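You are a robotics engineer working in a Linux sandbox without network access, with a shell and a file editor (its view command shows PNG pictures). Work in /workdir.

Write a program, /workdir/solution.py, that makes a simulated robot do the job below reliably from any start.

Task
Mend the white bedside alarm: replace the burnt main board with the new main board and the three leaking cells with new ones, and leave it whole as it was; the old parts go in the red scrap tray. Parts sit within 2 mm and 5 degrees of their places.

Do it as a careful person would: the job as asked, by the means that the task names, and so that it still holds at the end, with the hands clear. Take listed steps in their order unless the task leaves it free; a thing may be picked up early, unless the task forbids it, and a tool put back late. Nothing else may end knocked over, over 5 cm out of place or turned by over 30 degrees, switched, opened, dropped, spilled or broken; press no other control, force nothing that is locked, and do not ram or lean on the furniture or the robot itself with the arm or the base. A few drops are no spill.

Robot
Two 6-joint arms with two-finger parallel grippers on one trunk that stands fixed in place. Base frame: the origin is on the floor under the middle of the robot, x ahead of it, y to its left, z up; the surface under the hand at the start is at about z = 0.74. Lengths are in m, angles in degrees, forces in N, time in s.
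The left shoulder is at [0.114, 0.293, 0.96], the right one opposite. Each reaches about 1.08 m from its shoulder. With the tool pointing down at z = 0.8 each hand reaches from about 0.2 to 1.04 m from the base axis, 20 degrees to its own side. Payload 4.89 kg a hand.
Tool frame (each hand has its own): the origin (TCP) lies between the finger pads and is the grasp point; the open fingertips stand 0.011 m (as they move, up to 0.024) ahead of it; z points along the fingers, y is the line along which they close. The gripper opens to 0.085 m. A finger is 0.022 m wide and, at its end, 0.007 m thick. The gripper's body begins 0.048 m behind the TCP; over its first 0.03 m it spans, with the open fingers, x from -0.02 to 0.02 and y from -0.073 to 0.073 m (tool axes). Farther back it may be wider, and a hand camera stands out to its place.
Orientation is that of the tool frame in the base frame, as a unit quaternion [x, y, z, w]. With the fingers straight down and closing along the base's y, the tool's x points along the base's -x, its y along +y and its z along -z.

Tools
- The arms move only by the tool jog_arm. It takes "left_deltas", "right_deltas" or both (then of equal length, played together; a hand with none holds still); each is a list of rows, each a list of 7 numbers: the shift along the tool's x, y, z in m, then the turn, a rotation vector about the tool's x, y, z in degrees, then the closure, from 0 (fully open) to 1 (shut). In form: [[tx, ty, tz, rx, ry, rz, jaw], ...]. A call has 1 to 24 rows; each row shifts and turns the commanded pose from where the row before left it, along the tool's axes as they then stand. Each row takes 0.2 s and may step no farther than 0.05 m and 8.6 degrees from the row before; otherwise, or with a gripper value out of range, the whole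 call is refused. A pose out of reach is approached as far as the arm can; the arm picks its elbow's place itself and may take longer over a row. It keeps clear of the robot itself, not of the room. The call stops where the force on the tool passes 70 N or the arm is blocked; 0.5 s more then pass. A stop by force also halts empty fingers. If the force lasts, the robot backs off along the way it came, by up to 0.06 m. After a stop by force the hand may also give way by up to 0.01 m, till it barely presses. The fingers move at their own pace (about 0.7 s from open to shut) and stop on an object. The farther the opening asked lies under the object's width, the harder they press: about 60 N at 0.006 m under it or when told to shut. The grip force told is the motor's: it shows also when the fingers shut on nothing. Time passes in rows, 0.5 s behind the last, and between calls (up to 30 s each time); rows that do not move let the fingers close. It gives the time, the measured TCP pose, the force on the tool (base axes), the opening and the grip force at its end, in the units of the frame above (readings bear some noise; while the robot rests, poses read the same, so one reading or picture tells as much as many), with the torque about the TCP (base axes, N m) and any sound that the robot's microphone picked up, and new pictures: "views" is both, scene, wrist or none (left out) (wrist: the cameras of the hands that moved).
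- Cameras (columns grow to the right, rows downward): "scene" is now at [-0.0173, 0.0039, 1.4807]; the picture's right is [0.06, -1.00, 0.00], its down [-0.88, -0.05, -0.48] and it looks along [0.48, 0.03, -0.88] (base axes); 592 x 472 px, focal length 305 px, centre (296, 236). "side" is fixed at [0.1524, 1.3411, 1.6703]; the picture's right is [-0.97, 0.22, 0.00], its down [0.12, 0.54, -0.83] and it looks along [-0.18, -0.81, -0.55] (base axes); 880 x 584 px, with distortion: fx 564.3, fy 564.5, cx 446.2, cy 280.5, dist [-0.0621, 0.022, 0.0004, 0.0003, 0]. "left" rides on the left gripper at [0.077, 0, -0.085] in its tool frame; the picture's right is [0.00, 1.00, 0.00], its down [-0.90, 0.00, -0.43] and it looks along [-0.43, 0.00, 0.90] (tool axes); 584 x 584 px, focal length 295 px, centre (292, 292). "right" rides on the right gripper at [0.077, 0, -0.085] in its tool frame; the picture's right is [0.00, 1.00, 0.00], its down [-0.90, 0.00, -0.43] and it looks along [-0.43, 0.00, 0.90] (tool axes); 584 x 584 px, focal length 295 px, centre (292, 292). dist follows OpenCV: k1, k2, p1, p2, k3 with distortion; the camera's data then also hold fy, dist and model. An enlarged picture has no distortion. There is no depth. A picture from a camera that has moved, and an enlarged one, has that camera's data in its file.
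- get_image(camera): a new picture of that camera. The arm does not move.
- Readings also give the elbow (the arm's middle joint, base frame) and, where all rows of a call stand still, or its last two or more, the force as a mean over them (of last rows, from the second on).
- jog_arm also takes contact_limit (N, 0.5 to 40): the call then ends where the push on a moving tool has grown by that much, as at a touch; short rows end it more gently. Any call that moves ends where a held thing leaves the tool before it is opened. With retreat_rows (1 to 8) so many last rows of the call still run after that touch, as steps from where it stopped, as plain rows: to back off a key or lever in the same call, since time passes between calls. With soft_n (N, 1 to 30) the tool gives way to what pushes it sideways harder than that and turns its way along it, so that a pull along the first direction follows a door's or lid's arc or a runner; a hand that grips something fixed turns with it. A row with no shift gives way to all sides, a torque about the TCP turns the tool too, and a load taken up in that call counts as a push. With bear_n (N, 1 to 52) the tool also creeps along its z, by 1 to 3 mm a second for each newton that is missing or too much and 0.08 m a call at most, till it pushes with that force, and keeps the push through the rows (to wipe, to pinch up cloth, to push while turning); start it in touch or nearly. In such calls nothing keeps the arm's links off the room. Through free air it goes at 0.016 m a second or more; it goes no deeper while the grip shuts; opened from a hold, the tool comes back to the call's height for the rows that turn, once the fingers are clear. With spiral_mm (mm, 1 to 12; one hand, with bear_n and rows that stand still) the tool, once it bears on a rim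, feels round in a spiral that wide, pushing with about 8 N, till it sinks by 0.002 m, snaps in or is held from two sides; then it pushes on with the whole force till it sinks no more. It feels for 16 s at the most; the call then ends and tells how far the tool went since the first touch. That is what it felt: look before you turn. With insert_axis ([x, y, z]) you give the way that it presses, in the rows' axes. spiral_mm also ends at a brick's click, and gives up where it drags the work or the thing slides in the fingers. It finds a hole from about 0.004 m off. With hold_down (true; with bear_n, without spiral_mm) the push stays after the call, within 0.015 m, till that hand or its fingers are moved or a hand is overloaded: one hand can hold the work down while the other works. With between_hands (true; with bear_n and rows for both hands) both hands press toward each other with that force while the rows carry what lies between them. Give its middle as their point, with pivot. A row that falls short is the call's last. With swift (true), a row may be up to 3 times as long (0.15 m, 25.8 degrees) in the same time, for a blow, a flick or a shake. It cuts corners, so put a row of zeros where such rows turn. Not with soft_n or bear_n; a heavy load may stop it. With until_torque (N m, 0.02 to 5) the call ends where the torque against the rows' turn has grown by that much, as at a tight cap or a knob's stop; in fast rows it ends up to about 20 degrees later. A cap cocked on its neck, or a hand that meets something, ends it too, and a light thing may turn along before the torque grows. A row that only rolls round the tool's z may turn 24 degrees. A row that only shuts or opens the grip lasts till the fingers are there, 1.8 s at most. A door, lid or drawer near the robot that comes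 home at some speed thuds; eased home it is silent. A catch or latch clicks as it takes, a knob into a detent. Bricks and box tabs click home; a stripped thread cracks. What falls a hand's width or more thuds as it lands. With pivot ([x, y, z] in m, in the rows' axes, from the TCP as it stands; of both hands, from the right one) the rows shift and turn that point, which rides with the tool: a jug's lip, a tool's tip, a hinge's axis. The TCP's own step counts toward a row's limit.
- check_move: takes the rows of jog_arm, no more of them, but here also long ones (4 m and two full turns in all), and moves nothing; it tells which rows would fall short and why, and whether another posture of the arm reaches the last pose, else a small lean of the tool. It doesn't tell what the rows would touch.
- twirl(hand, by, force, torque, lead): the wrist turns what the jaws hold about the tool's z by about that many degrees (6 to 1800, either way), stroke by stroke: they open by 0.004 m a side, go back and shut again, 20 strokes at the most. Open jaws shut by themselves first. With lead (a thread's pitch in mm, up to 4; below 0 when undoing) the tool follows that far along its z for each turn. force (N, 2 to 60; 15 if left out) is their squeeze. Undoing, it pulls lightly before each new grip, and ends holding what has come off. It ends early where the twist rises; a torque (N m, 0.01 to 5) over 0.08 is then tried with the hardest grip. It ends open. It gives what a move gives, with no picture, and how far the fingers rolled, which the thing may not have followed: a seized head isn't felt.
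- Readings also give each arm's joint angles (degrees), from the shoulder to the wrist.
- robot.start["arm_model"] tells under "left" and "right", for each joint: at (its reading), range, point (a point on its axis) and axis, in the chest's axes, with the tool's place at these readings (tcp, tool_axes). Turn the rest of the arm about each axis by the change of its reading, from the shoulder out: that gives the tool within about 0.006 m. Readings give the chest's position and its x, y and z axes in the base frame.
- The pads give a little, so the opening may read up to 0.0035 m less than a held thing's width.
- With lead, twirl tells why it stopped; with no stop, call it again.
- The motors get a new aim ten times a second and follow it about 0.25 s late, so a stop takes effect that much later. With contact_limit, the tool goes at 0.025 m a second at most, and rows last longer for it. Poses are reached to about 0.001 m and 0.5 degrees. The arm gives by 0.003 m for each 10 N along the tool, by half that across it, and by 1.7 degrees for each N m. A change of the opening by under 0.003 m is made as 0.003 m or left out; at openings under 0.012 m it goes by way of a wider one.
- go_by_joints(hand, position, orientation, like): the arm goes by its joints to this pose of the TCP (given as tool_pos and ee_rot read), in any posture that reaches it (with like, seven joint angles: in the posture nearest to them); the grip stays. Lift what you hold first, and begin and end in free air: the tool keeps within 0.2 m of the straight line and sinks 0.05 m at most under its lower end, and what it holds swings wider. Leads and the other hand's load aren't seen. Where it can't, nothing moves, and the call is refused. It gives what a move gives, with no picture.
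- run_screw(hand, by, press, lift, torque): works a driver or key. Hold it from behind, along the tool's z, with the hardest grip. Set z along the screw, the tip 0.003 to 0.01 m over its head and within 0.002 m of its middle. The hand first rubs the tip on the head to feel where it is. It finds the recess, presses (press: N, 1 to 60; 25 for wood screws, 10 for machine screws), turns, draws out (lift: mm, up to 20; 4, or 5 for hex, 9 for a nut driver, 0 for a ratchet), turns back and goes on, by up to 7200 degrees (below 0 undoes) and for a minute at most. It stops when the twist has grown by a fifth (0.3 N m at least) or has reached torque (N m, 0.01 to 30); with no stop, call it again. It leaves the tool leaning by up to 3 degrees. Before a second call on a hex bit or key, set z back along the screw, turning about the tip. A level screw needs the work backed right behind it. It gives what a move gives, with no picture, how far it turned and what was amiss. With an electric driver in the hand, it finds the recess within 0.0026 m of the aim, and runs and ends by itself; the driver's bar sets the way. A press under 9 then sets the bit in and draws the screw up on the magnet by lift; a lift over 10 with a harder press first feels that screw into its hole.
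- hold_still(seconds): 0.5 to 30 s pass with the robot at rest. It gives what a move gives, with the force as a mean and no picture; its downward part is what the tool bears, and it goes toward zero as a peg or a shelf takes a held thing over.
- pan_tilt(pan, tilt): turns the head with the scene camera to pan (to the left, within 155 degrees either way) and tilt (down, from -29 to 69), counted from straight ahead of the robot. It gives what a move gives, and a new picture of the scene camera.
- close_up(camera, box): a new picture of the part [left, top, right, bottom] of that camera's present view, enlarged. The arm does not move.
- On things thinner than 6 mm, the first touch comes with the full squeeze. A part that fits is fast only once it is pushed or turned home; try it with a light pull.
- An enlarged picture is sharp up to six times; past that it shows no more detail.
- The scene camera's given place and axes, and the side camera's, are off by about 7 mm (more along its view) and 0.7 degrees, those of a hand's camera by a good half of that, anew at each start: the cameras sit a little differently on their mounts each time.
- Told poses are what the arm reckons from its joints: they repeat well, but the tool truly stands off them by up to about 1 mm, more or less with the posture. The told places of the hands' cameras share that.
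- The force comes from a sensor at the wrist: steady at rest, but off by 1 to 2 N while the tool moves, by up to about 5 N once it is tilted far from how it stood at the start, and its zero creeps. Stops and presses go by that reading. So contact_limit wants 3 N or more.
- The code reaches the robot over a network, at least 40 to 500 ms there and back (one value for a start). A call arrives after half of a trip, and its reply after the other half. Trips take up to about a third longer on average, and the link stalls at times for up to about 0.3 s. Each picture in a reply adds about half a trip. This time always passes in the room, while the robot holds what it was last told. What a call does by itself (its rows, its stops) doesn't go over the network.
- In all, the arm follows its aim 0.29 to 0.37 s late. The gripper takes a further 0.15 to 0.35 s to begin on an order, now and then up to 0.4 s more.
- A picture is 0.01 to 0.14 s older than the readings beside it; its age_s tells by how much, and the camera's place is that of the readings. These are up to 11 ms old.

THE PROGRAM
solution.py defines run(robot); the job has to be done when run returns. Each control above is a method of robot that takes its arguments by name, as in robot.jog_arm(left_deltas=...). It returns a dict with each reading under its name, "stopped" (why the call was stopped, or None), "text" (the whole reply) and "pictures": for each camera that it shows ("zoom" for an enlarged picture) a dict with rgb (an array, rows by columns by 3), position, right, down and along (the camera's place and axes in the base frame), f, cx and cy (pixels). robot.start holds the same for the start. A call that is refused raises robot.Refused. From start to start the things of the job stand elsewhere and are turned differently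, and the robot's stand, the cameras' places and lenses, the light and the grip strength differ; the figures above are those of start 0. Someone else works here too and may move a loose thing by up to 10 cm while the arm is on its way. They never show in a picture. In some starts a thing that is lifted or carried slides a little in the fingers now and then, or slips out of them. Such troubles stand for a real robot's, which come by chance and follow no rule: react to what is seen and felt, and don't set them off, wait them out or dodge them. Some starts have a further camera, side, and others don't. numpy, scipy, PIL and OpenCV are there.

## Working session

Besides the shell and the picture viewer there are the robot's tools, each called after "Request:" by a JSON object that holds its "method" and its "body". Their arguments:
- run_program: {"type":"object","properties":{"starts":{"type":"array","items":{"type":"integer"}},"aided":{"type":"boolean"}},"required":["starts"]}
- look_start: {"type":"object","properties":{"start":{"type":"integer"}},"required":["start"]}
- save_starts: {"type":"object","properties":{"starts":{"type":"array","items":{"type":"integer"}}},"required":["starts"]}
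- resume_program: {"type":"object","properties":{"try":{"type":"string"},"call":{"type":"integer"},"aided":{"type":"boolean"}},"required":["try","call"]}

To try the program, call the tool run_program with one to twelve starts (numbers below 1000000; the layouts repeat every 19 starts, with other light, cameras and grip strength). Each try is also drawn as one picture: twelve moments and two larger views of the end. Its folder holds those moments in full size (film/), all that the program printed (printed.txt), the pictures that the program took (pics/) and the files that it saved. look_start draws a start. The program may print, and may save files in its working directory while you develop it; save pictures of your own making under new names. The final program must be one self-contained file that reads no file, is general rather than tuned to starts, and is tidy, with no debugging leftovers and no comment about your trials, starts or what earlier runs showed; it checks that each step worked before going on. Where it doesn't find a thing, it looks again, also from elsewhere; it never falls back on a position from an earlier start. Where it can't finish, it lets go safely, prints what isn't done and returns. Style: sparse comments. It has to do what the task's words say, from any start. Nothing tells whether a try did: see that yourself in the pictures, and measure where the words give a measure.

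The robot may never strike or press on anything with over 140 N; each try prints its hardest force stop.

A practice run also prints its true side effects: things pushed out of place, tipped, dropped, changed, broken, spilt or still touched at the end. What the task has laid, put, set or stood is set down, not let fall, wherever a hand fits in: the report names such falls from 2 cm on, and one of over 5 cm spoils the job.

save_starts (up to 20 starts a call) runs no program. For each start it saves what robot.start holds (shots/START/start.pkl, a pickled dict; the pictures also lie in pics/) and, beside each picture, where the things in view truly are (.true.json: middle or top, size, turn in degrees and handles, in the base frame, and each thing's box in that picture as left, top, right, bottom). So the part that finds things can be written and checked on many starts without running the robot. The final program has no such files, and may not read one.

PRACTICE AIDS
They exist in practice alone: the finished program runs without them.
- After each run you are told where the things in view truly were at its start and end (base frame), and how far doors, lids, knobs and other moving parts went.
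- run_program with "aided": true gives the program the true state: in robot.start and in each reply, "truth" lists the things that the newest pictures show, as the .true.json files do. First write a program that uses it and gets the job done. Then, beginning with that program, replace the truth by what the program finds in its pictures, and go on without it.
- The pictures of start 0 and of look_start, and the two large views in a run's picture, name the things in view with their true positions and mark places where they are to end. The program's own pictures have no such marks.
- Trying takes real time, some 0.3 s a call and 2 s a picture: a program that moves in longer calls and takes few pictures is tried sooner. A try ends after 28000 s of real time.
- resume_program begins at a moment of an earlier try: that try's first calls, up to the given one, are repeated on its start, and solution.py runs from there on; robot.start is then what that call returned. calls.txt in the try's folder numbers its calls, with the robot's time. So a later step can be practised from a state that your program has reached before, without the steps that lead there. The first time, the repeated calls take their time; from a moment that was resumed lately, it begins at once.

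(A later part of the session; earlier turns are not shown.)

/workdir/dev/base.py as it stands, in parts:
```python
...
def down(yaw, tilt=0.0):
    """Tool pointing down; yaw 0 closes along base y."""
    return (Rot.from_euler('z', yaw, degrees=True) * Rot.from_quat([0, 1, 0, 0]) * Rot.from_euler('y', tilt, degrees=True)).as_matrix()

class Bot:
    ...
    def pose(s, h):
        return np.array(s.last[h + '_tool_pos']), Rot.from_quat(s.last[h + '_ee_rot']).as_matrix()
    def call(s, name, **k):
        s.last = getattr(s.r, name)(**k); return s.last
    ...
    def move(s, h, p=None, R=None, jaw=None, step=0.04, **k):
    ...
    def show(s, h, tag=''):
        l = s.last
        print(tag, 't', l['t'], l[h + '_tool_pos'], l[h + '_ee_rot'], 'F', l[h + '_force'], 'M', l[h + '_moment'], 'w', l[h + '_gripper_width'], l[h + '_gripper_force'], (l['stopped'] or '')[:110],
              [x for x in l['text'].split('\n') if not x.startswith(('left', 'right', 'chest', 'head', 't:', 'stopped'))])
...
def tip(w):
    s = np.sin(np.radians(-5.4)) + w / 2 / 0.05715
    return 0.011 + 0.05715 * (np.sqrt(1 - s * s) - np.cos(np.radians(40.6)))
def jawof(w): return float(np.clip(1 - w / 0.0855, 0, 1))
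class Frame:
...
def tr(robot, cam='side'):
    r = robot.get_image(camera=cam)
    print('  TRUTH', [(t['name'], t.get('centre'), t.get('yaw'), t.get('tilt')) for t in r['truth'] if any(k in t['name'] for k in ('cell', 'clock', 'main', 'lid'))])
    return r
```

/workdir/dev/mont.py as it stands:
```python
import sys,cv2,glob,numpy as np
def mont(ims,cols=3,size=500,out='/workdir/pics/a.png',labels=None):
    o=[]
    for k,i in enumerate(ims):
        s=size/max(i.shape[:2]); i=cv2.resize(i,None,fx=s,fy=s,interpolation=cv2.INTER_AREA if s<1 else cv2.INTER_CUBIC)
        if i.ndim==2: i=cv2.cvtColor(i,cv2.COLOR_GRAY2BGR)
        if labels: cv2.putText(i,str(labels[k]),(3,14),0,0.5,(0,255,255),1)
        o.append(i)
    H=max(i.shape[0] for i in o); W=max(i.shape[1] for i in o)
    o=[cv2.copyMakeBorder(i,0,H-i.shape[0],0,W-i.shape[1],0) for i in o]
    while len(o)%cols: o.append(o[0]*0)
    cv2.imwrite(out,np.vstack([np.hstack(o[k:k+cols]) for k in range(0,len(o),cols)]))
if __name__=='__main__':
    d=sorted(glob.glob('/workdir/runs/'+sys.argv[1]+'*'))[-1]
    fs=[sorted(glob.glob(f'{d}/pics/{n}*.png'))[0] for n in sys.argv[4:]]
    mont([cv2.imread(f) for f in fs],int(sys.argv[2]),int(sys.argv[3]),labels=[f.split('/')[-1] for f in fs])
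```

View /workdir/pics/a.png

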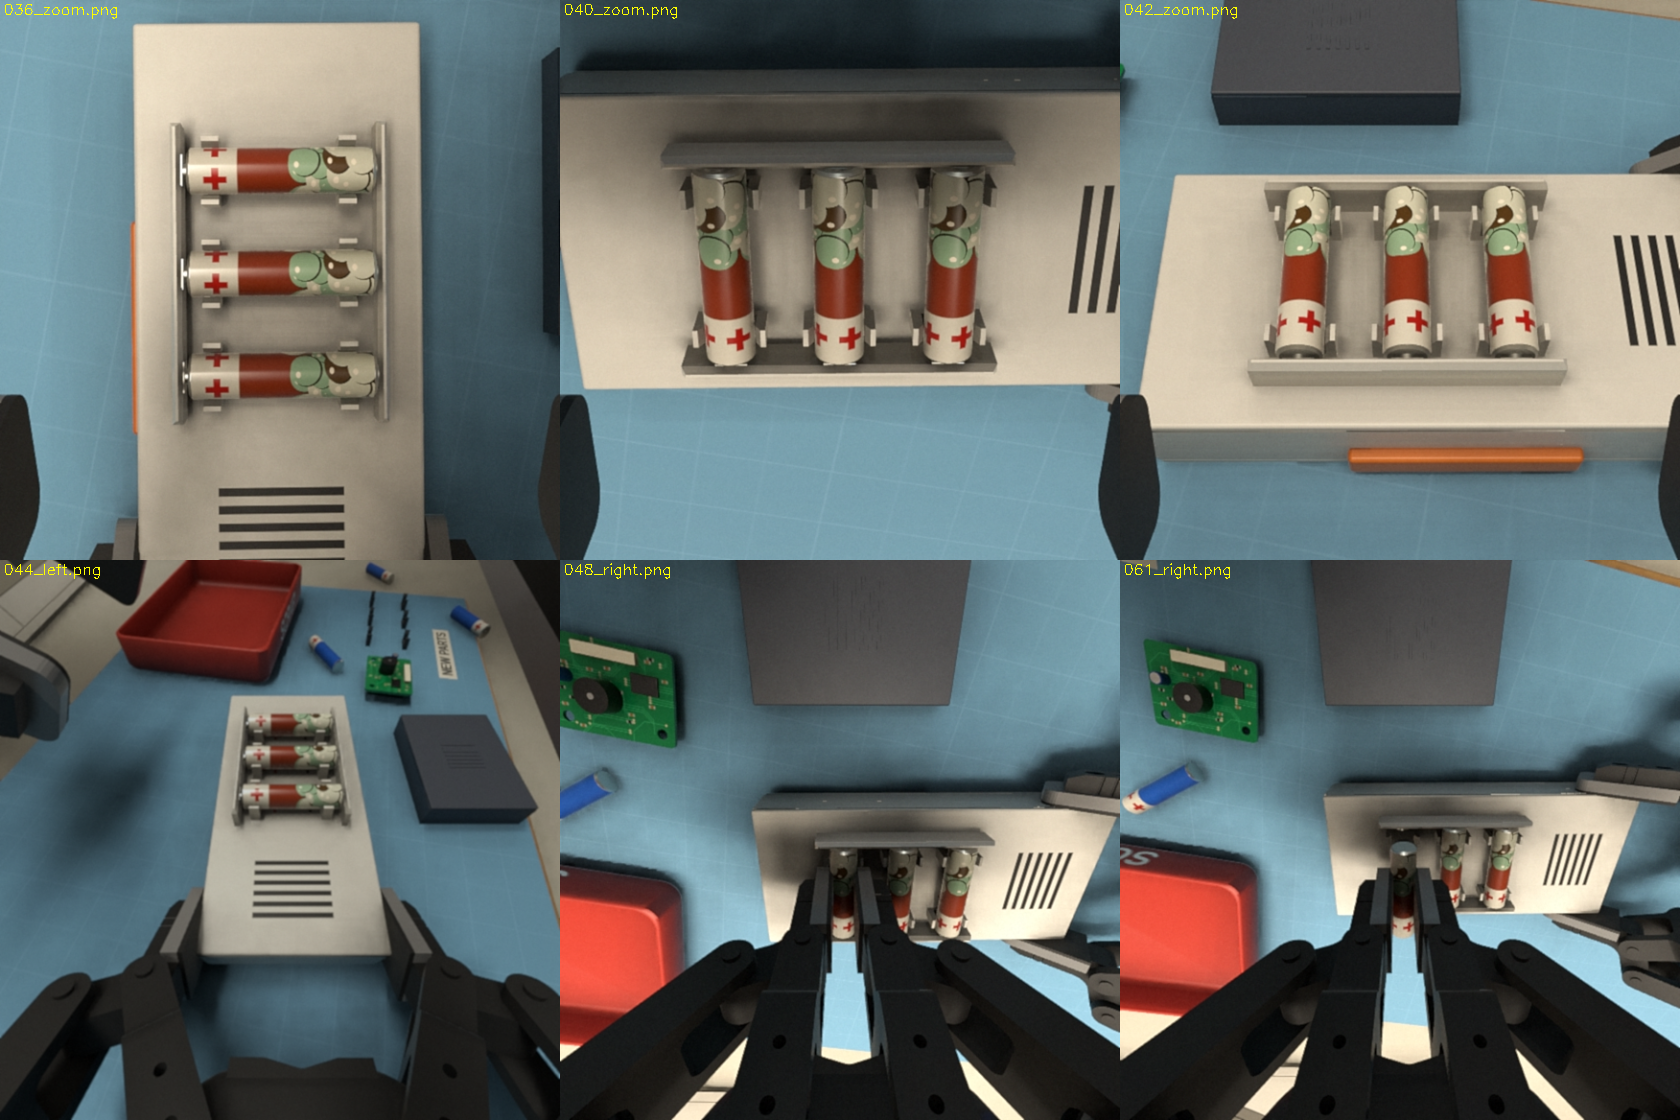

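```bash
cd /workdir; cat >> dev/base.py <<'E'
def look(b, h, c, R, dist=0.13, zoom=None):
    ax = R @ np.array([-0.43, 0, 0.9])
    b.move(h, c - ax * dist - R @ np.array([0.077, 0, -0.085]), R, views='wrist')
    if zoom: b.r.close_up(camera=h, box=zoom)
E
cat dev/base.py > solution.py; cat >> solution.py <<'E'
def run(robot):
    b = Bot(robot); b.jaw = {'left': 0.3, 'right': 1.0}
    C = Frame(0.391, 0.173, -79); R = down(C.yaw + 90)
    for i, u in enumerate((0.038, 0.014, -0.010)):
        if i:
            b.move('right', C(u, 0, 0.85), R, jaw=jawof(0.016)); b.show('right')
            b.move('right', C(u, 0, 0.7795+0.0242), R, step=0.01); b.show('right')
            b.move('right', jaw=1.0); b.show('right', 'grip')
            b.move('right', C(u, 0, 0.822), R, step=0.002); b.show('right', 'pull')
        b.move('right', C(u, 0, 0.86), R)
        p = np.array([0.49, -0.032 - 0.03 * i, 0.86])
        b.move('right', p, down(0))
        b.move('right', [p[0], p[1], 0.79], down(0))
        b.move('right', [p[0], p[1], 0.77], down(0), step=0.002, contact_limit=4); b.show('right', 'set')
        b.move('right', jaw=jawof(0.018))
        b.move('right', p, down(0))
    b.move('left', jaw=0)
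    pl, RL = b.pose('left')
    b.move('left', pl - RL[:, 2] * 0.05, RL, views='wrist')
    robot.close_up(camera='left', box=[192, 200, 392, 400])
    look(b, 'right', C(0.0, 0, 0.785), down(C.yaw + 180, 25), 0.2, [172, 172, 412, 412]); b.show('right')
    look(b, 'right', C(0.0, 0.035, 0.765), down(C.yaw + 90, 75), 0.19, [172, 222, 412, 362]); b.show('right')
    RR = down(C.yaw + 180)
    b.move('right', C(0.0, 0, 0.88), RR, jaw=0.0)
    b.move('right', C(0.0, 0, 0.768+0.0165), RR, step=0.015); b.show('right')
    b.move('right', jaw=0.3); b.show('right', 'grip')
    b.move('right', C(0.0, 0, 0.81), RR, step=0.002); b.show('right', 'pull')
    tr(robot, 'left')
    robot.close_up(camera='left', box=[192, 150, 392, 350])
E
```

```text
(no output)
```

Request:
{"method": "resume_program", "body": {"try": "runs/005_start0", "call": 48, "aided": true}}

```text
start 0: the program ran to its end; ended at 141 s after 39 calls; force stops 0; side effects: ck back is still touched; picture: runs/006_start0/film.png
truly, at the start (base frame, m): clock front case middle [0.393, 0.173, 0.759], turned -79.0 degrees; new main board middle [0.34, 0.033, 0.764], turned -90.0 degrees; clock back shell middle [0.391, 0.173, 0.775], turned -79.0 degrees; new cell middle [0.391, 0.005, 0.756], turned -144.0 degrees; new cell middle [0.265, -0.076, 0.756], turned 31.0 degrees; new cell middle [0.348, -0.213, 0.745], turned 40.0 degrees; battery bay lid middle [0.394, 0.159, 0.785], turned -79.0 degrees; red scrap tray top [0.49, -0.032, 0.755], turned -90.0 degrees; scrap tray middle [0.49, -0.032, 0.764], turned -90.0 degrees; leaflet middle [0.765, 0.066, 0.873], turned -82.0 degrees; project board middle [0.415, 0.173, 0.75], turned -90.0 degrees; teal t-shirt middle [0.594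, 0.687, 0.776], its own corners (two of the hem, then the upper outer ends) [[0.539, 0.642, 0.741], [0.576, 0.758, 0.741], [0.517, 0.687, 0.744], [0.618, 0.607, 0.741]], the middle of its top edge [0.553, 0.607, 0.762], 14% lying open
truly, at the end (base frame, m): clock front case middle [0.393, 0.173, 0.783], turned -79.0 degrees; new main board middle [0.34, 0.033, 0.764], turned -90.0 degrees; clock back shell middle [0.391, 0.173, 0.799], turned -79.0 degrees; new cell middle [0.391, 0.005, 0.756], turned -144.0 degrees; new cell middle [0.265, -0.076, 0.756], turned 31.0 degrees; new cell middle [0.348, -0.213, 0.745], turned 40.0 degrees; battery bay lid middle [0.299, 0.119, 0.758], turned -79.0 degrees; leaking cell middle [0.489, -0.094, 0.76], turned -90.0 degrees; leaking cell middle [0.489, -0.062, 0.76], turned -90.0 degrees; leaking cell middle [0.491, -0.032, 0.76], turned -90.0 degrees; red scrap tray top [0.49, -0.033, 0.755], turned -90.0 degrees; project board middle [0.415, 0.173, 0.75], turned -90.0 degrees; scrap tray middle [0.49, -0.033, 0.764], turned -90.0 degrees; leaflet middle [0.765, 0.066, 0.873], turned -82.0 degrees
 0.04, -0.02] w 0.0099 59.8  ['heard: pop']
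STOP stopped in row 8 (right hand): the force on the tool changed by as much as was asked; the commanded pose now lies on the row's line, as far along as the tool got
set t 100.7 [0.4898, -0.0621, 0.7795] [0.0, 1.0, 0.002, 0.0] F [0.1, -0.2, -0.2] M [0.03, 0.01, 0.02] w 0.0099 58.9 stopped in row 8 (right hand): the force on the tool changed by as much as was asked; the commanded pose now l []
 t 105.7 [0.388, 0.1833, 0.8506] [-0.096, 0.995, 0.002, -0.001] F [-0.1, -0.3, -0.2] M [0.06, -0.03, 0.0] w 0.0156 0.0  []
 t 107.5 [0.3898, 0.1821, 0.8036] [-0.096, 0.995, -0.003, -0.002] F [0.1, -0.2, 0.0] M [0.01, 0.03, 0.02] w 0.0156 0.0  []
grip t 109.2 [0.3896, 0.1824, 0.8037] [-0.096, 0.995, -0.002, -0.002] F [-0.5, 1.1, 0.1] M [0.08, 0.05, 0.03] w 0.0099 59.4  []
pull t 112.0 [0.3898, 0.1827, 0.8213] [-0.096, 0.995, -0.001, -0.001] F [-0.1, -0.1, 0.0] M [0.02, -0.01, 0.0] w 0.0099 59.9  ['heard: pop']
STOP stopped in row 8 (right hand): the force on the tool changed by as much as was asked; the commanded pose now lies on the row's line, as far along as the tool got
set t 118.8 [0.4898, -0.092, 0.7794] [-0.001, 1.0, 0.004, -0.003] F [0.0, 0.2, -0.1] M [-0.02, -0.01, 0.01] w 0.0099 60.2 stopped in row 8 (right hand): the force on the tool changed by as much as was asked; the commanded pose now l []
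 t 128.1 [0.3849, 0.2041, 0.8759] [0.753, -0.621, 0.166, 0.137] F [0.2, -0.1, 0.3] M [-0.02, 0.05, -0.04] w 0.0184 0.0  []
 t 130.3 [0.4301, 0.1998, 0.8432] [-0.538, 0.757, -0.135, -0.346] F [0.3, 0.1, 1.0] M [-0.05, -0.01, -0.03] w 0.0184 0.1  []
 t 135.1 [0.3915, 0.1726, 0.7846] [0.772, -0.636, -0.001, 0.002] F [0.3, -0.5, -0.5] M [0.07, 0.03, 0.01] w 0.0853 0.2  []
grip t 136.7 [0.3915, 0.1725, 0.7848] [0.772, -0.636, 0.002, 0.0] F [0.1, -0.2, 0.8] M [0.06, -0.04, 0.01] w 0.07 57.4  []
pull t 140.1 [0.3916, 0.1724, 0.8086] [0.772, -0.636, 0.001, 0.001] F [0.0, -0.4, -1.8] M [0.06, 0.01, -0.02] w 0.07 56.7  []
  TRUTH [('clock front case', [0.393, 0.173, 0.783], -79.0, 0), ('new main board', [0.34, 0.033, 0.764], -90.0, 0), ('clock back shell', [0.391, 0.173, 0.799], -79.0, 0), ('new cell', [0.391, 0.005, 0.756], -144.0, 0), ('new cell', [0.265, -0.076, 0.756], 31.0, 0), ('new cell', [0.348, -0.213, 0.745], 40.0, 0), ('battery bay lid', [0.299, 0.119, 0.758], -79.0, 0), ('leaking cell', [0.489, -0.094, 0.76], -90.0, 10), ('leaking cell', [0.489, -0.062, 0.76], -90.0, 6), ('leaking cell', [0.491, -0.032, 0.76], -90.0, 6)]
```

```bash
cd /workdir; d=$(ls -d runs/* | tail -1); grep -v STOP $d/printed.txt | cut -c1-170 | head -9; ls $d/pics | grep png | tr '\n' ' '; python3 dev/mont.py 006 2 600 $(ls $d/pics | grep zoom.png | cut -c1-3 | tail -4)
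```

```text
set t 83.2 [0.4903, -0.0319, 0.7793] [-0.003, 1.0, -0.002, 0.001] F [0.2, -0.3, 0.1] M [0.04, 0.01, 0.02] w 0.0099 59.6 stopped in row 8 (right hand): the force on the to
 t 88.0 [0.3936, 0.1592, 0.8497] [-0.095, 0.995, -0.003, -0.001] F [-0.3, -0.3, -0.6] M [0.06, -0.06, 0.0] w 0.0156 0.1  []
 t 89.8 [0.3947, 0.1592, 0.8045] [-0.095, 0.995, 0.003, -0.001] F [-0.2, -1.4, 0.6] M [0.11, 0.0, 0.02] w 0.0156 0.0  []
grip t 91.2 [0.3943, 0.1594, 0.8038] [-0.096, 0.995, 0.003, -0.001] F [0.9, -0.4, -0.3] M [0.0, 0.0, -0.05] w 0.0099 59.6  []
pull t 94.1 [0.3932, 0.1596, 0.822] [-0.096, 0.995, 0.002, 0.003] F [0.3, -0.4, -1.2] M [0.05, 0.04, -0.02] w 0.0099 59.8  ['heard: pop']
set t 100.7 [0.4898, -0.0621, 0.7795] [0.0, 1.0, 0.002, 0.0] F [0.1, -0.2, -0.2] M [0.03, 0.01, 0.02] w 0.0099 58.9 stopped in row 8 (right hand): the force on the tool c
 t 105.7 [0.388, 0.1833, 0.8506] [-0.096, 0.995, 0.002, -0.001] F [-0.1, -0.3, -0.2] M [0.06, -0.03, 0.0] w 0.0156 0.0  []
 t 107.5 [0.3898, 0.1821, 0.8036] [-0.096, 0.995, -0.003, -0.002] F [0.1, -0.2, 0.0] M [0.01, 0.03, 0.02] w 0.0156 0.0  []
grip t 109.2 [0.3896, 0.1824, 0.8037] [-0.096, 0.995, -0.002, -0.002] F [-0.5, 1.1, 0.1] M [0.08, 0.05, 0.03] w 0.0099 59.4  []
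098_left.png 099_zoom.png 100_right.png 102_zoom.png 103_right.png 104_zoom.png 110_left.png 111_zoom.png 
```

View /workdir/pics/a.png

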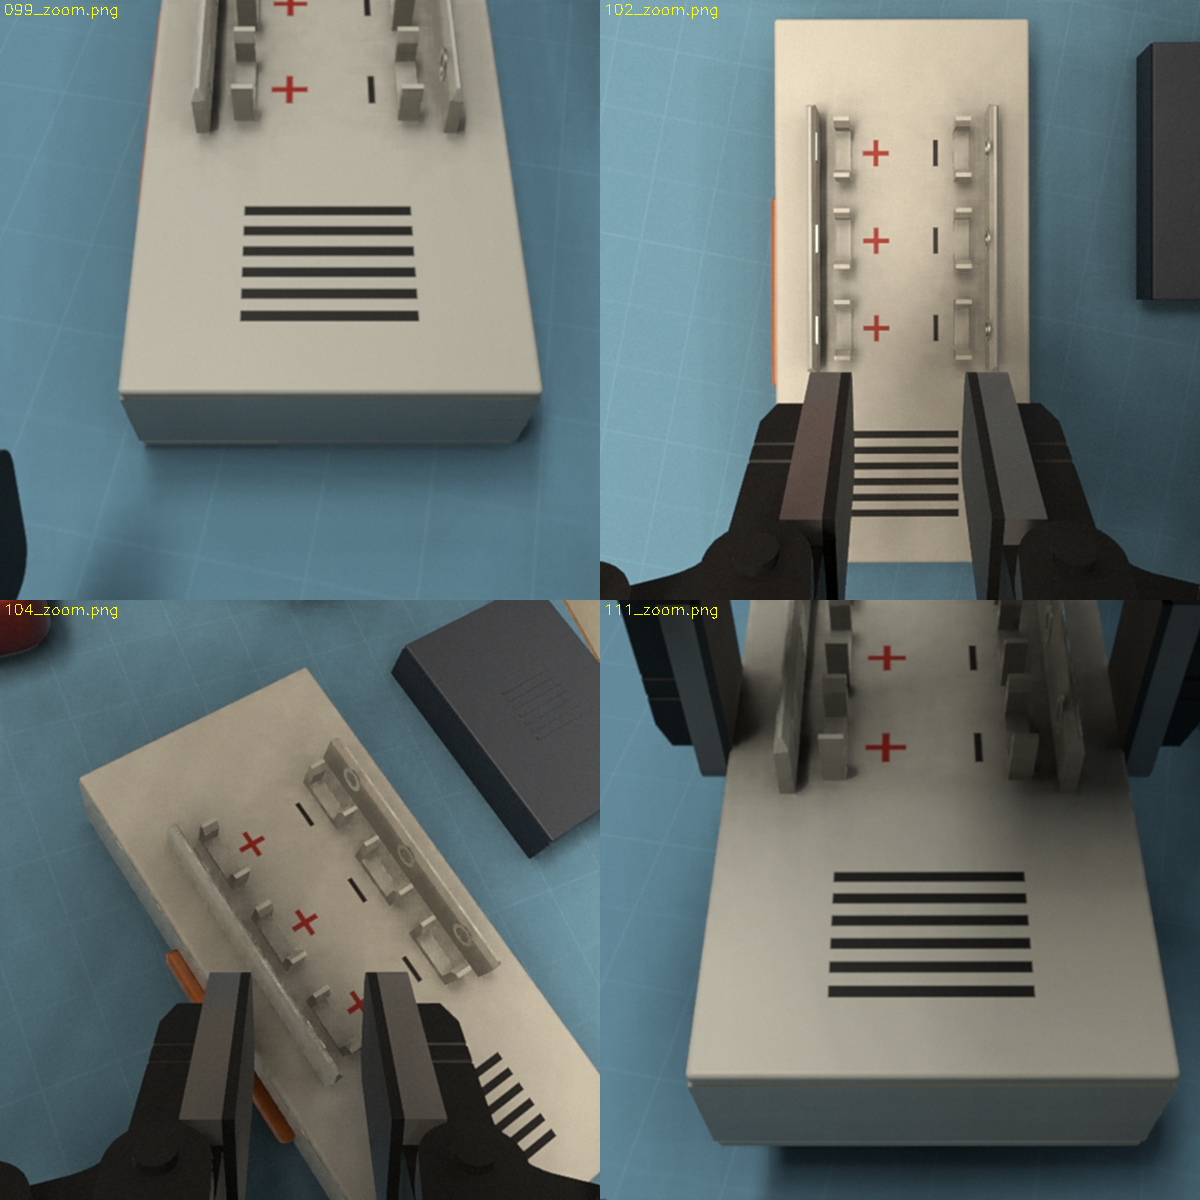

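```bash
cd /workdir; tail -16 runs/006_start0/calls.txt | tr '\n' ';'; cat dev/base.py > solution.py; cat >> solution.py <<'E'
def run(robot):
    b = Bot(robot); b.jaw = {'left': 0.0, 'right': 0.0}
    C = Frame(0.391, 0.173, -79)
    th = 25; o = 0.003
    RL = down(C.yaw + 180, th)
    corner = C(-0.075 + o, 0, 0.7518 + 0.022 * np.sin(np.radians(th)))
    pl = corner - RL[:, 0] * 0.011 - RL[:, 2] * tip(0.07)
    b.move('right', C(0.1, 0, 0.9), down(C.yaw + 180))
    b.move('left', pl - RL[:, 2] * 0.03, RL)
    b.move('left', pl, RL, step=0.01, jaw=0.1); b.show('left')
    b.move('left', jaw=0.3, views='wrist'); b.show('left', 'grip')
    robot.close_up(camera='left', box=[142, 250, 442, 450])
    RR = down(C.yaw + 180, -20)
    pr = C(-0.03, 0, 0.7675 + 0.011 * np.sin(np.radians(20))) - RR[:, 2] * tip(0.07)
    b.move('right', pr - RR[:, 2] * 0.05, RR, jaw=0.05); b.show('right')
    b.move('right', pr, RR, step=0.01); b.show('right')
    b.move('right', jaw=0.3, views='wrist'); b.show('right', 'grip')
    robot.close_up(camera='scene', box=[200, 190, 290, 260])
    up = RR.T @ [0, 0, 0.001]
    for i in range(12):
        b.call('jog_arm', right_deltas=[[*map(float, up),0,0,0,0.3]]*2+[[0,0,0,0,0,0,0.3]]*2); b.show('right', 'pull'); print('      L', b.last['left_force'], b.last['left_moment'], b.last['left_tool_pos'], b.last['left_gripper_width'])
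    tr(robot)
    robot.close_up(camera='left', box=[142, 200, 442, 450])
    robot.close_up(camera='scene', box=[200, 190, 290, 260])
E
```

```text
72 118.8 s jog_arm;73 120.2 s jog_arm;74 121.6 s jog_arm;75 123.2 s jog_arm;76 124.5 s jog_arm;77 124.6 s close_up;78 128.1 s jog_arm;79 128.3 s close_up;80 130.3 s jog_arm;81 130.5 s close_up;82 132.9 s jog_arm;83 135.1 s jog_arm;84 136.7 s jog_arm;85 140.1 s jog_arm;86 140.2 s get_image;87 140.4 s close_up;
```

Request:
{"method": "resume_program", "body": {"try": "runs/006_start0", "call": 82, "aided": true}}

```text
start 0: the program ran to its end; ended at 165 s after 24 calls; force stops 0; side effects: ck case is still touched; ck back is still touched; picture: runs/007_start0/film.png
truly, at the start (base frame, m): clock front case middle [0.393, 0.173, 0.759], turned -79.0 degrees; new main board middle [0.34, 0.033, 0.764], turned -90.0 degrees; clock back shell middle [0.391, 0.173, 0.775], turned -79.0 degrees; new cell middle [0.391, 0.005, 0.756], turned -144.0 degrees; new cell middle [0.265, -0.076, 0.756], turned 31.0 degrees; new cell middle [0.348, -0.213, 0.745], turned 40.0 degrees; battery bay lid middle [0.394, 0.159, 0.785], turned -79.0 degrees; red scrap tray top [0.49, -0.032, 0.755], turned -90.0 degrees; scrap tray middle [0.49, -0.032, 0.764], turned -90.0 degrees; leaflet middle [0.765, 0.066, 0.873], turned -82.0 degrees; project board middle [0.415, 0.173, 0.75], turned -90.0 degrees; teal t-shirt middle [0.594, 0.687, 0.776], its own corners (two of the hem, then the upper outer ends) [[0.539, 0.642, 0.741], [0.576, 0.758, 0.741], [0.517, 0.687, 0.744], [0.618, 0.607, 0.741]], the middle of its top edge [0.553, 0.607, 0.762], 14% lying open
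truly, at the end (base frame, m): clock front case middle [0.393, 0.173, 0.783], turned -79.0 degrees; new main board middle [0.34, 0.033, 0.764], turned -90.0 degrees; clock back shell middle [0.39, 0.176, 0.798], turned -79.0 degrees; new cell middle [0.391, 0.005, 0.756], turned -144.0 degrees; new cell middle [0.265, -0.076, 0.756], turned 31.0 degrees; new cell middle [0.348, -0.213, 0.745], turned 40.0 degrees; battery bay lid middle [0.299, 0.119, 0.758], turned -79.0 degrees; leaking cell middle [0.489, -0.094, 0.76], turned -90.0 degrees; leaking cell middle [0.489, -0.062, 0.76], turned -90.0 degrees; leaking cell middle [0.491, -0.032, 0.76], turned -90.0 degrees; red scrap tray top [0.49, -0.033, 0.755], turned -90.0 degrees; project board middle [0.415, 0.173, 0.75], turned -90.0 degrees; scrap tray middle [0.49, -0.033, 0.764], turned -90.0 degrees; leaflet middle [0.765, 0.066, 0.873], turned -82.0 degrees
 -10.2] M [-0.19, -0.25, 0.01] w 0.07 57.8  []
      L [-1.3, 0.9, 7.7] [-0.19, 0.04, -0.1] [0.373, 0.2607, 0.7733] 0.07
pull t 151.4 [0.3863, 0.1974, 0.791] [0.76, -0.627, -0.131, -0.108] F [0.7, -1.7, -12.3] M [-0.15, -0.25, -0.04] w 0.07 57.9  []
      L [-1.6, 1.4, 9.6] [-0.41, 0.04, -0.02] [0.3733, 0.2608, 0.7738] 0.07
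pull t 153.0 [0.3861, 0.1975, 0.7926] [0.76, -0.627, -0.13, -0.108] F [0.4, -1.3, -12.7] M [-0.2, -0.46, 0.01] w 0.07 57.4  []
      L [-1.3, 0.8, 10.9] [-0.41, 0.22, -0.06] [0.3734, 0.2607, 0.7741] 0.07
pull t 154.6 [0.386, 0.1977, 0.7947] [0.761, -0.626, -0.131, -0.109] F [0.2, 0.0, -12.9] M [-0.16, -0.25, -0.02] w 0.07 58.1  []
      L [-1.1, -0.5, 10.5] [-0.43, 0.03, -0.06] [0.3734, 0.2604, 0.7741] 0.07
pull t 156.2 [0.386, 0.1976, 0.7958] [0.761, -0.626, -0.132, -0.11] F [-0.1, 2.0, -13.2] M [-0.16, -0.25, -0.02] w 0.07 56.9  []
      L [-0.9, -2.3, 11.1] [-0.41, 0.01, -0.05] [0.3732, 0.2598, 0.7743] 0.07
pull t 157.8 [0.3858, 0.1979, 0.7981] [0.761, -0.626, -0.132, -0.11] F [0.0, 2.8, -13.7] M [-0.02, -0.22, -0.03] w 0.07 57.4  []
      L [-0.9, -3.7, 11.2] [-0.44, -0.01, -0.07] [0.3732, 0.2595, 0.7743] 0.07
pull t 159.4 [0.3857, 0.1984, 0.7995] [0.76, -0.626, -0.134, -0.111] F [-0.2, 2.7, -13.8] M [0.08, -0.26, -0.07] w 0.07 57.4  []
      L [-0.9, -3.6, 11.1] [-0.52, 0.0, -0.06] [0.3731, 0.2595, 0.7743] 0.07
pull t 161.0 [0.3859, 0.1983, 0.8013] [0.76, -0.626, -0.134, -0.112] F [-0.7, 5.0, -15.4] M [0.08, -0.16, -0.01] w 0.07 57.7  []
      L [0.3, -5.6, 12.2] [-0.57, 0.02, -0.06] [0.3737, 0.2593, 0.7746] 0.07
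pull t 162.7 [0.3857, 0.1983, 0.8032] [0.76, -0.626, -0.135, -0.112] F [-0.1, 5.6, -15.8] M [0.18, -0.15, -0.07] w 0.07 57.3  []
      L [-0.4, -6.4, 12.8] [-0.62, -0.04, -0.08] [0.3735, 0.259, 0.7746] 0.07
pull t 164.3 [0.3859, 0.1988, 0.8049] [0.76, -0.625, -0.136, -0.113] F [-0.9, 6.5, -15.4] M [0.17, -0.12, -0.01] w 0.07 57.7  []
      L [0.6, -6.7, 12.8] [-0.71, -0.01, -0.06] [0.3738, 0.2589, 0.7748] 0.07
  TRUTH [('clock front case', [0.393, 0.173, 0.783], -79.0, 15), ('new main board', [0.34, 0.033, 0.764], -90.0, 0), ('clock back shell', [0.39, 0.176, 0.798], -79.0, 15), ('new cell', [0.391, 0.005, 0.756], -144.0, 0), ('new cell', [0.265, -0.076, 0.756], 31.0, 0), ('new cell', [0.348, -0.213, 0.745], 40.0, 0), ('battery bay lid', [0.299, 0.119, 0.758], -79.0, 0), ('leaking cell', [0.489, -0.094, 0.76], -90.0, 10), ('leaking cell', [0.489, -0.062, 0.76], -90.0, 6), ('leaking cell', [0.491, -0.032, 0.76], -90.0, 6)]
```

```bash
cd /workdir; d=$(ls -d runs/* | tail -1); grep -v STOP $d/printed.txt | cut -c1-170 | head -16; python3 dev/mont.py 007 2 560 $(ls $d/pics | grep zoom.png | cut -c1-3 | tail -4)
```

```text
 t 137.5 [0.3732, 0.2608, 0.7708] [0.753, -0.621, 0.166, 0.138] F [-0.2, 1.2, 0.1] M [-0.17, 0.03, -0.03] w 0.0772 0.1  []
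grip t 139.1 [0.3731, 0.2608, 0.771] [0.753, -0.621, 0.166, 0.138] F [-0.3, 1.0, -0.3] M [-0.08, 0.01, -0.03] w 0.07 54.2  []
 t 141.0 [0.39, 0.1799, 0.8341] [0.761, -0.627, -0.132, -0.107] F [-0.3, -0.8, -0.8] M [0.19, -0.06, 0.0] w 0.0813 0.0  []
 t 143.0 [0.3858, 0.1969, 0.7869] [0.76, -0.626, -0.136, -0.111] F [-0.3, -1.1, -0.3] M [0.2, -0.04, 0.01] w 0.0813 0.2  []
grip t 144.6 [0.3858, 0.1968, 0.7871] [0.76, -0.626, -0.136, -0.111] F [-0.5, -2.1, 0.1] M [0.31, -0.01, 0.06] w 0.07 57.8  []
pull t 146.4 [0.3862, 0.197, 0.7878] [0.76, -0.626, -0.135, -0.11] F [0.1, -1.4, -4.0] M [0.25, -0.13, -0.04] w 0.07 57.7  []
      L [-0.8, 0.7, 1.7] [-0.27, 0.05, 0.0] [0.373, 0.2607, 0.7714] 0.07
pull t 148.2 [0.386, 0.1971, 0.7887] [0.76, -0.626, -0.134, -0.109] F [-0.2, -1.8, -6.2] M [0.18, -0.22, -0.15] w 0.07 57.3  []
      L [-1.0, 0.8, 3.8] [-0.29, 0.03, 0.11] [0.3732, 0.2606, 0.7721] 0.07
pull t 149.8 [0.3861, 0.1973, 0.7901] [0.76, -0.627, -0.132, -0.109] F [0.3, -1.4, -10.2] M [-0.19, -0.25, 0.01] w 0.07 57.8  []
      L [-1.3, 0.9, 7.7] [-0.19, 0.04, -0.1] [0.373, 0.2607, 0.7733] 0.07
pull t 151.4 [0.3863, 0.1974, 0.791] [0.76, -0.627, -0.131, -0.108] F [0.7, -1.7, -12.3] M [-0.15, -0.25, -0.04] w 0.07 57.9  []
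      L [-1.6, 1.4, 9.6] [-0.41, 0.04, -0.02] [0.3733, 0.2608, 0.7738] 0.07
pull t 153.0 [0.3861, 0.1975, 0.7926] [0.76, -0.627, -0.13, -0.108] F [0.4, -1.3, -12.7] M [-0.2, -0.46, 0.01] w 0.07 57.4  []
      L [-1.3, 0.8, 10.9] [-0.41, 0.22, -0.06] [0.3734, 0.2607, 0.7741] 0.07
pull t 154.6 [0.386, 0.1977, 0.7947] [0.761, -0.626, -0.131, -0.109] F [0.2, 0.0, -12.9] M [-0.16, -0.25, -0.02] w 0.07 58.1  []
```

View /workdir/pics/a.png

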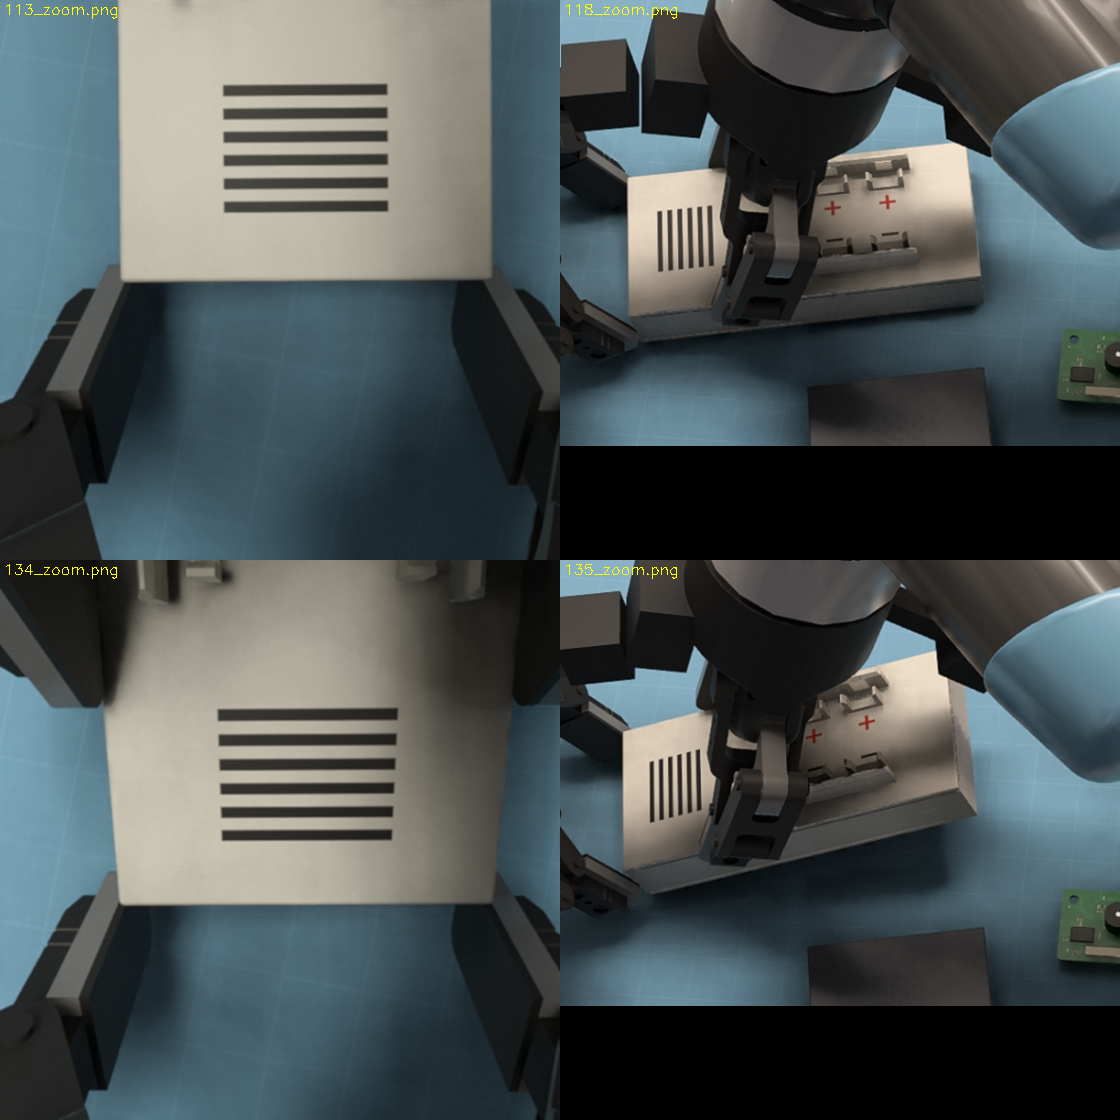

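```bash
cd /workdir; cat dev/base.py > solution.py; cat >> solution.py <<'E'
def run(robot):
    b = Bot(robot); b.jaw = {'left': 0.0, 'right': 0.0}
    C = Frame(0.391, 0.173, -79)
    th = 27; o = 0.003
    RL = down(C.yaw, -th)
    corner = C(-0.075 + o, 0, 0.7518 + 0.022 * np.sin(np.radians(th)))
    pl = corner + RL[:, 0] * 0.011 - RL[:, 2] * tip(0.07)
    b.move('right', C(0.1, 0, 0.9), down(C.yaw + 180))
    b.move('left', pl + [0, 0.05, 0.12], down(C.yaw + 120))
    b.move('left', pl + [0, 0.05, 0.12], down(C.yaw + 30))
    b.move('left', pl - RL[:, 2] * 0.03, RL); print(b.last['left_joint angles'])
    b.move('left', pl, RL, step=0.01, jaw=0.1); b.show('left')
    b.move('left', jaw=0.3, views='wrist'); b.show('left', 'grip')
    robot.close_up(camera='left', box=[142, 200, 442, 450])
    ph = 27
    RR = down(C.yaw + 180, -ph)
    pr = C(-0.057, 0, 0.7675) - RR[:, 0] * 0.011 - RR[:, 2] * tip(0.07)
    b.move('right', pr - RR[:, 2] * 0.05, RR, jaw=0.05); b.show('right'); print(b.last['right_joint angles'])
    b.move('right', pr, RR, step=0.01); b.show('right'); print(pr)
    b.move('right', jaw=0.3, views='wrist'); b.show('right', 'grip')
    robot.close_up(camera='scene', box=[160, 140, 310, 260])
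    up = RR.T @ [0, 0, 0.001]
    for i in range(12):
        b.call('jog_arm', right_deltas=[[*map(float, up),0,0,0,0.3]]*2+[[0,0,0,0,0,0,0.3]]*2); b.show('right', 'pull'); print('      L', b.last['left_force'], b.last['left_moment'], b.last['left_tool_pos'], b.last['left_gripper_width'])
    tr(robot)
    robot.close_up(camera='left', box=[142, 200, 442, 450])
    robot.close_up(camera='scene', box=[160, 140, 310, 260])
E
```

```text
(no output)
```

Request:
{"method": "resume_program", "body": {"try": "runs/006_start0", "call": 82, "aided": true}}

```text
start 0: the program ran to its end; ended at 171 s after 26 calls; force stops 0; side effects: ck case is still touched; ck back is still touched; picture: runs/008_start0/film.png
truly, at the start (base frame, m): clock front case middle [0.393, 0.173, 0.759], turned -79.0 degrees; new main board middle [0.34, 0.033, 0.764], turned -90.0 degrees; clock back shell middle [0.391, 0.173, 0.775], turned -79.0 degrees; new cell middle [0.391, 0.005, 0.756], turned -144.0 degrees; new cell middle [0.265, -0.076, 0.756], turned 31.0 degrees; new cell middle [0.348, -0.213, 0.745], turned 40.0 degrees; battery bay lid middle [0.394, 0.159, 0.785], turned -79.0 degrees; red scrap tray top [0.49, -0.032, 0.755], turned -90.0 degrees; scrap tray middle [0.49, -0.032, 0.764], turned -90.0 degrees; leaflet middle [0.765, 0.066, 0.873], turned -82.0 degrees; project board middle [0.415, 0.173, 0.75], turned -90.0 degrees; teal t-shirt middle [0.594, 0.687, 0.776], its own corners (two of the hem, then the upper outer ends) [[0.539, 0.642, 0.741], [0.576, 0.758, 0.741], [0.517, 0.687, 0.744], [0.618, 0.607, 0.741]], the middle of its top edge [0.553, 0.607, 0.762], 14% lying open
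truly, at the end (base frame, m): clock front case middle [0.393, 0.173, 0.759], turned -79.0 degrees; new main board middle [0.34, 0.033, 0.764], turned -90.0 degrees; clock back shell middle [0.391, 0.174, 0.799], turned -79.0 degrees; new cell middle [0.391, 0.005, 0.756], turned -144.0 degrees; new cell middle [0.265, -0.076, 0.756], turned 31.0 degrees; new cell middle [0.348, -0.213, 0.745], turned 40.0 degrees; battery bay lid middle [0.299, 0.119, 0.758], turned -79.0 degrees; leaking cell middle [0.489, -0.094, 0.76], turned -90.0 degrees; leaking cell middle [0.489, -0.062, 0.76], turned -90.0 degrees; leaking cell middle [0.491, -0.032, 0.76], turned -90.0 degrees; red scrap tray top [0.49, -0.033, 0.755], turned -90.0 degrees; project board middle [0.415, 0.173, 0.75], turned -90.0 degrees; scrap tray middle [0.49, -0.033, 0.764], turned -90.0 degrees; leaflet middle [0.765, 0.066, 0.873], turned -82.0 degrees
.7901] [0.751, -0.618, -0.178, -0.149] F [0.7, -2.6, -11.1] M [0.05, -0.12, -0.13] w 0.07 57.7  []
      L [-1.2, 2.0, 7.8] [-0.26, 0.01, 0.04] [0.374, 0.2612, 0.7735] 0.07
pull t 157.8 [0.3798, 0.2308, 0.7913] [0.751, -0.618, -0.177, -0.149] F [1.1, -3.4, -14.4] M [0.16, -0.05, -0.16] w 0.07 58.1  []
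      L [-1.5, 2.1, 11.1] [-0.35, -0.05, 0.08] [0.3738, 0.2613, 0.7745] 0.07
pull t 159.4 [0.3801, 0.2313, 0.798] [0.751, -0.617, -0.181, -0.152] F [-0.4, -1.3, -1.1] M [0.29, -0.03, -0.02] w 0.07 58.0  ['heard: pop']
      L [-1.1, 1.7, 0.2] [-0.17, 0.08, -0.07] [0.3733, 0.2608, 0.7711] 0.07
pull t 161.0 [0.38, 0.2312, 0.7992] [0.751, -0.617, -0.18, -0.151] F [-0.2, -0.8, -1.3] M [0.24, -0.02, -0.01] w 0.07 57.9  []
      L [-0.4, 1.0, -1.2] [-0.07, 0.01, -0.04] [0.3734, 0.2608, 0.7711] 0.07
pull t 162.6 [0.3799, 0.2313, 0.801] [0.751, -0.617, -0.18, -0.151] F [-0.6, -0.9, -1.5] M [0.25, -0.06, -0.05] w 0.07 58.0  []
      L [0.2, 0.6, -0.4] [-0.02, 0.04, -0.03] [0.3734, 0.2608, 0.7711] 0.07
pull t 164.2 [0.3799, 0.2311, 0.8033] [0.751, -0.617, -0.181, -0.151] F [-0.2, -1.0, -1.3] M [0.26, -0.02, -0.01] w 0.07 57.7  []
      L [-0.2, 0.0, -1.4] [0.03, 0.03, -0.02] [0.3735, 0.2608, 0.7712] 0.07
pull t 165.8 [0.3798, 0.2311, 0.805] [0.751, -0.617, -0.181, -0.151] F [-0.4, -0.9, -1.4] M [0.24, -0.04, -0.02] w 0.07 57.8  []
      L [0.5, 0.6, -1.1] [-0.05, 0.09, -0.07] [0.3734, 0.2608, 0.7711] 0.07
pull t 167.4 [0.3799, 0.2311, 0.8076] [0.751, -0.617, -0.181, -0.151] F [-0.1, -0.5, -1.5] M [0.2, -0.01, 0.0] w 0.07 57.6  []
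      L [0.2, 0.0, -1.8] [0.01, 0.08, -0.06] [0.3733, 0.2608, 0.7711] 0.07
pull t 169.0 [0.3799, 0.2314, 0.8093] [0.751, -0.617, -0.181, -0.151] F [0.0, -0.8, -1.3] M [0.23, 0.0, 0.01] w 0.07 57.8  []
      L [-0.1, 0.0, -0.9] [0.05, 0.05, -0.03] [0.3734, 0.2608, 0.7712] 0.07
pull t 170.6 [0.3797, 0.2317, 0.8118] [0.751, -0.617, -0.181, -0.151] F [-0.2, -1.0, -1.5] M [0.27, -0.03, -0.02] w 0.07 58.2  []
      L [0.1, 1.4, -1.3] [-0.14, 0.05, -0.06] [0.3734, 0.2609, 0.7712] 0.07
  TRUTH [('clock front case', [0.393, 0.173, 0.759], -79.0, 0), ('new main board', [0.34, 0.033, 0.764], -90.0, 0), ('clock back shell', [0.391, 0.174, 0.799], -79.0, 0), ('new cell', [0.391, 0.005, 0.756], -144.0, 0), ('new cell', [0.348, -0.213, 0.745], 40.0, 0), ('battery bay lid', [0.299, 0.119, 0.758], -79.0, 0), ('leaking cell', [0.489, -0.094, 0.76], -90.0, 10), ('leaking cell', [0.489, -0.062, 0.76], -90.0, 6), ('leaking cell', [0.491, -0.032, 0.76], -90.0, 6)]
```

```bash
cd /workdir; d=$(ls -d runs/* | tail -1); cat $d/printed.txt | cut -c1-170 | head -16; python3 dev/mont.py 008 2 500 $(ls $d/pics | grep zoom.png | cut -c1-3 | tail -4)
```

```text
[-19.9, 1.9, 0.0, 156.1, 153.4, 63.2, -100.2]
 t 144.0 [0.3735, 0.2608, 0.7714] [0.62, 0.748, -0.149, 0.182] F [-1.4, 0.1, -0.3] M [-0.03, -0.13, 0.04] w 0.0772 0.1  []
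grip t 145.6 [0.3735, 0.261, 0.7715] [0.621, 0.749, -0.146, 0.178] F [-0.4, 0.8, -0.6] M [-0.03, -0.03, 0.0] w 0.07 53.5  []
 t 147.5 [0.3842, 0.2088, 0.8323] [0.751, -0.619, -0.179, -0.145] F [-0.1, -0.8, -0.6] M [0.19, -0.02, 0.01] w 0.0813 0.1  []
[44.1, 35.3, 0.0, 101.2, 151.6, 67.8, -53.9]
 t 149.5 [0.38, 0.2309, 0.7876] [0.751, -0.617, -0.18, -0.151] F [-0.3, -1.3, -0.5] M [0.25, -0.04, -0.01] w 0.0813 0.2  []
[0.37968149 0.23122867 0.78717923]
grip t 151.1 [0.3799, 0.2307, 0.7875] [0.75, -0.618, -0.18, -0.151] F [-0.6, -1.7, -0.6] M [0.11, -0.02, -0.01] w 0.07 57.6  []
pull t 153.0 [0.38, 0.2309, 0.7882] [0.751, -0.617, -0.181, -0.151] F [0.1, -2.3, -3.8] M [0.19, -0.03, 0.1] w 0.07 57.8  []
      L [-0.2, 1.5, 0.6] [-0.12, 0.03, -0.17] [0.3734, 0.2612, 0.7718] 0.07
pull t 154.6 [0.3799, 0.2308, 0.7892] [0.75, -0.618, -0.18, -0.15] F [0.5, -2.6, -6.8] M [0.26, -0.1, 0.01] w 0.07 57.9  []
      L [-0.9, 1.8, 4.2] [-0.32, 0.04, -0.09] [0.3737, 0.2613, 0.7727] 0.07
pull t 156.2 [0.3798, 0.2308, 0.7901] [0.751, -0.618, -0.178, -0.149] F [0.7, -2.6, -11.1] M [0.05, -0.12, -0.13] w 0.07 57.7  []
      L [-1.2, 2.0, 7.8] [-0.26, 0.01, 0.04] [0.374, 0.2612, 0.7735] 0.07
pull t 157.8 [0.3798, 0.2308, 0.7913] [0.751, -0.618, -0.177, -0.149] F [1.1, -3.4, -14.4] M [0.16, -0.05, -0.16] w 0.07 58.1  []
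      L [-1.5, 2.1, 11.1] [-0.35, -0.05, 0.08] [0.3738, 0.2613, 0.7745] 0.07
```

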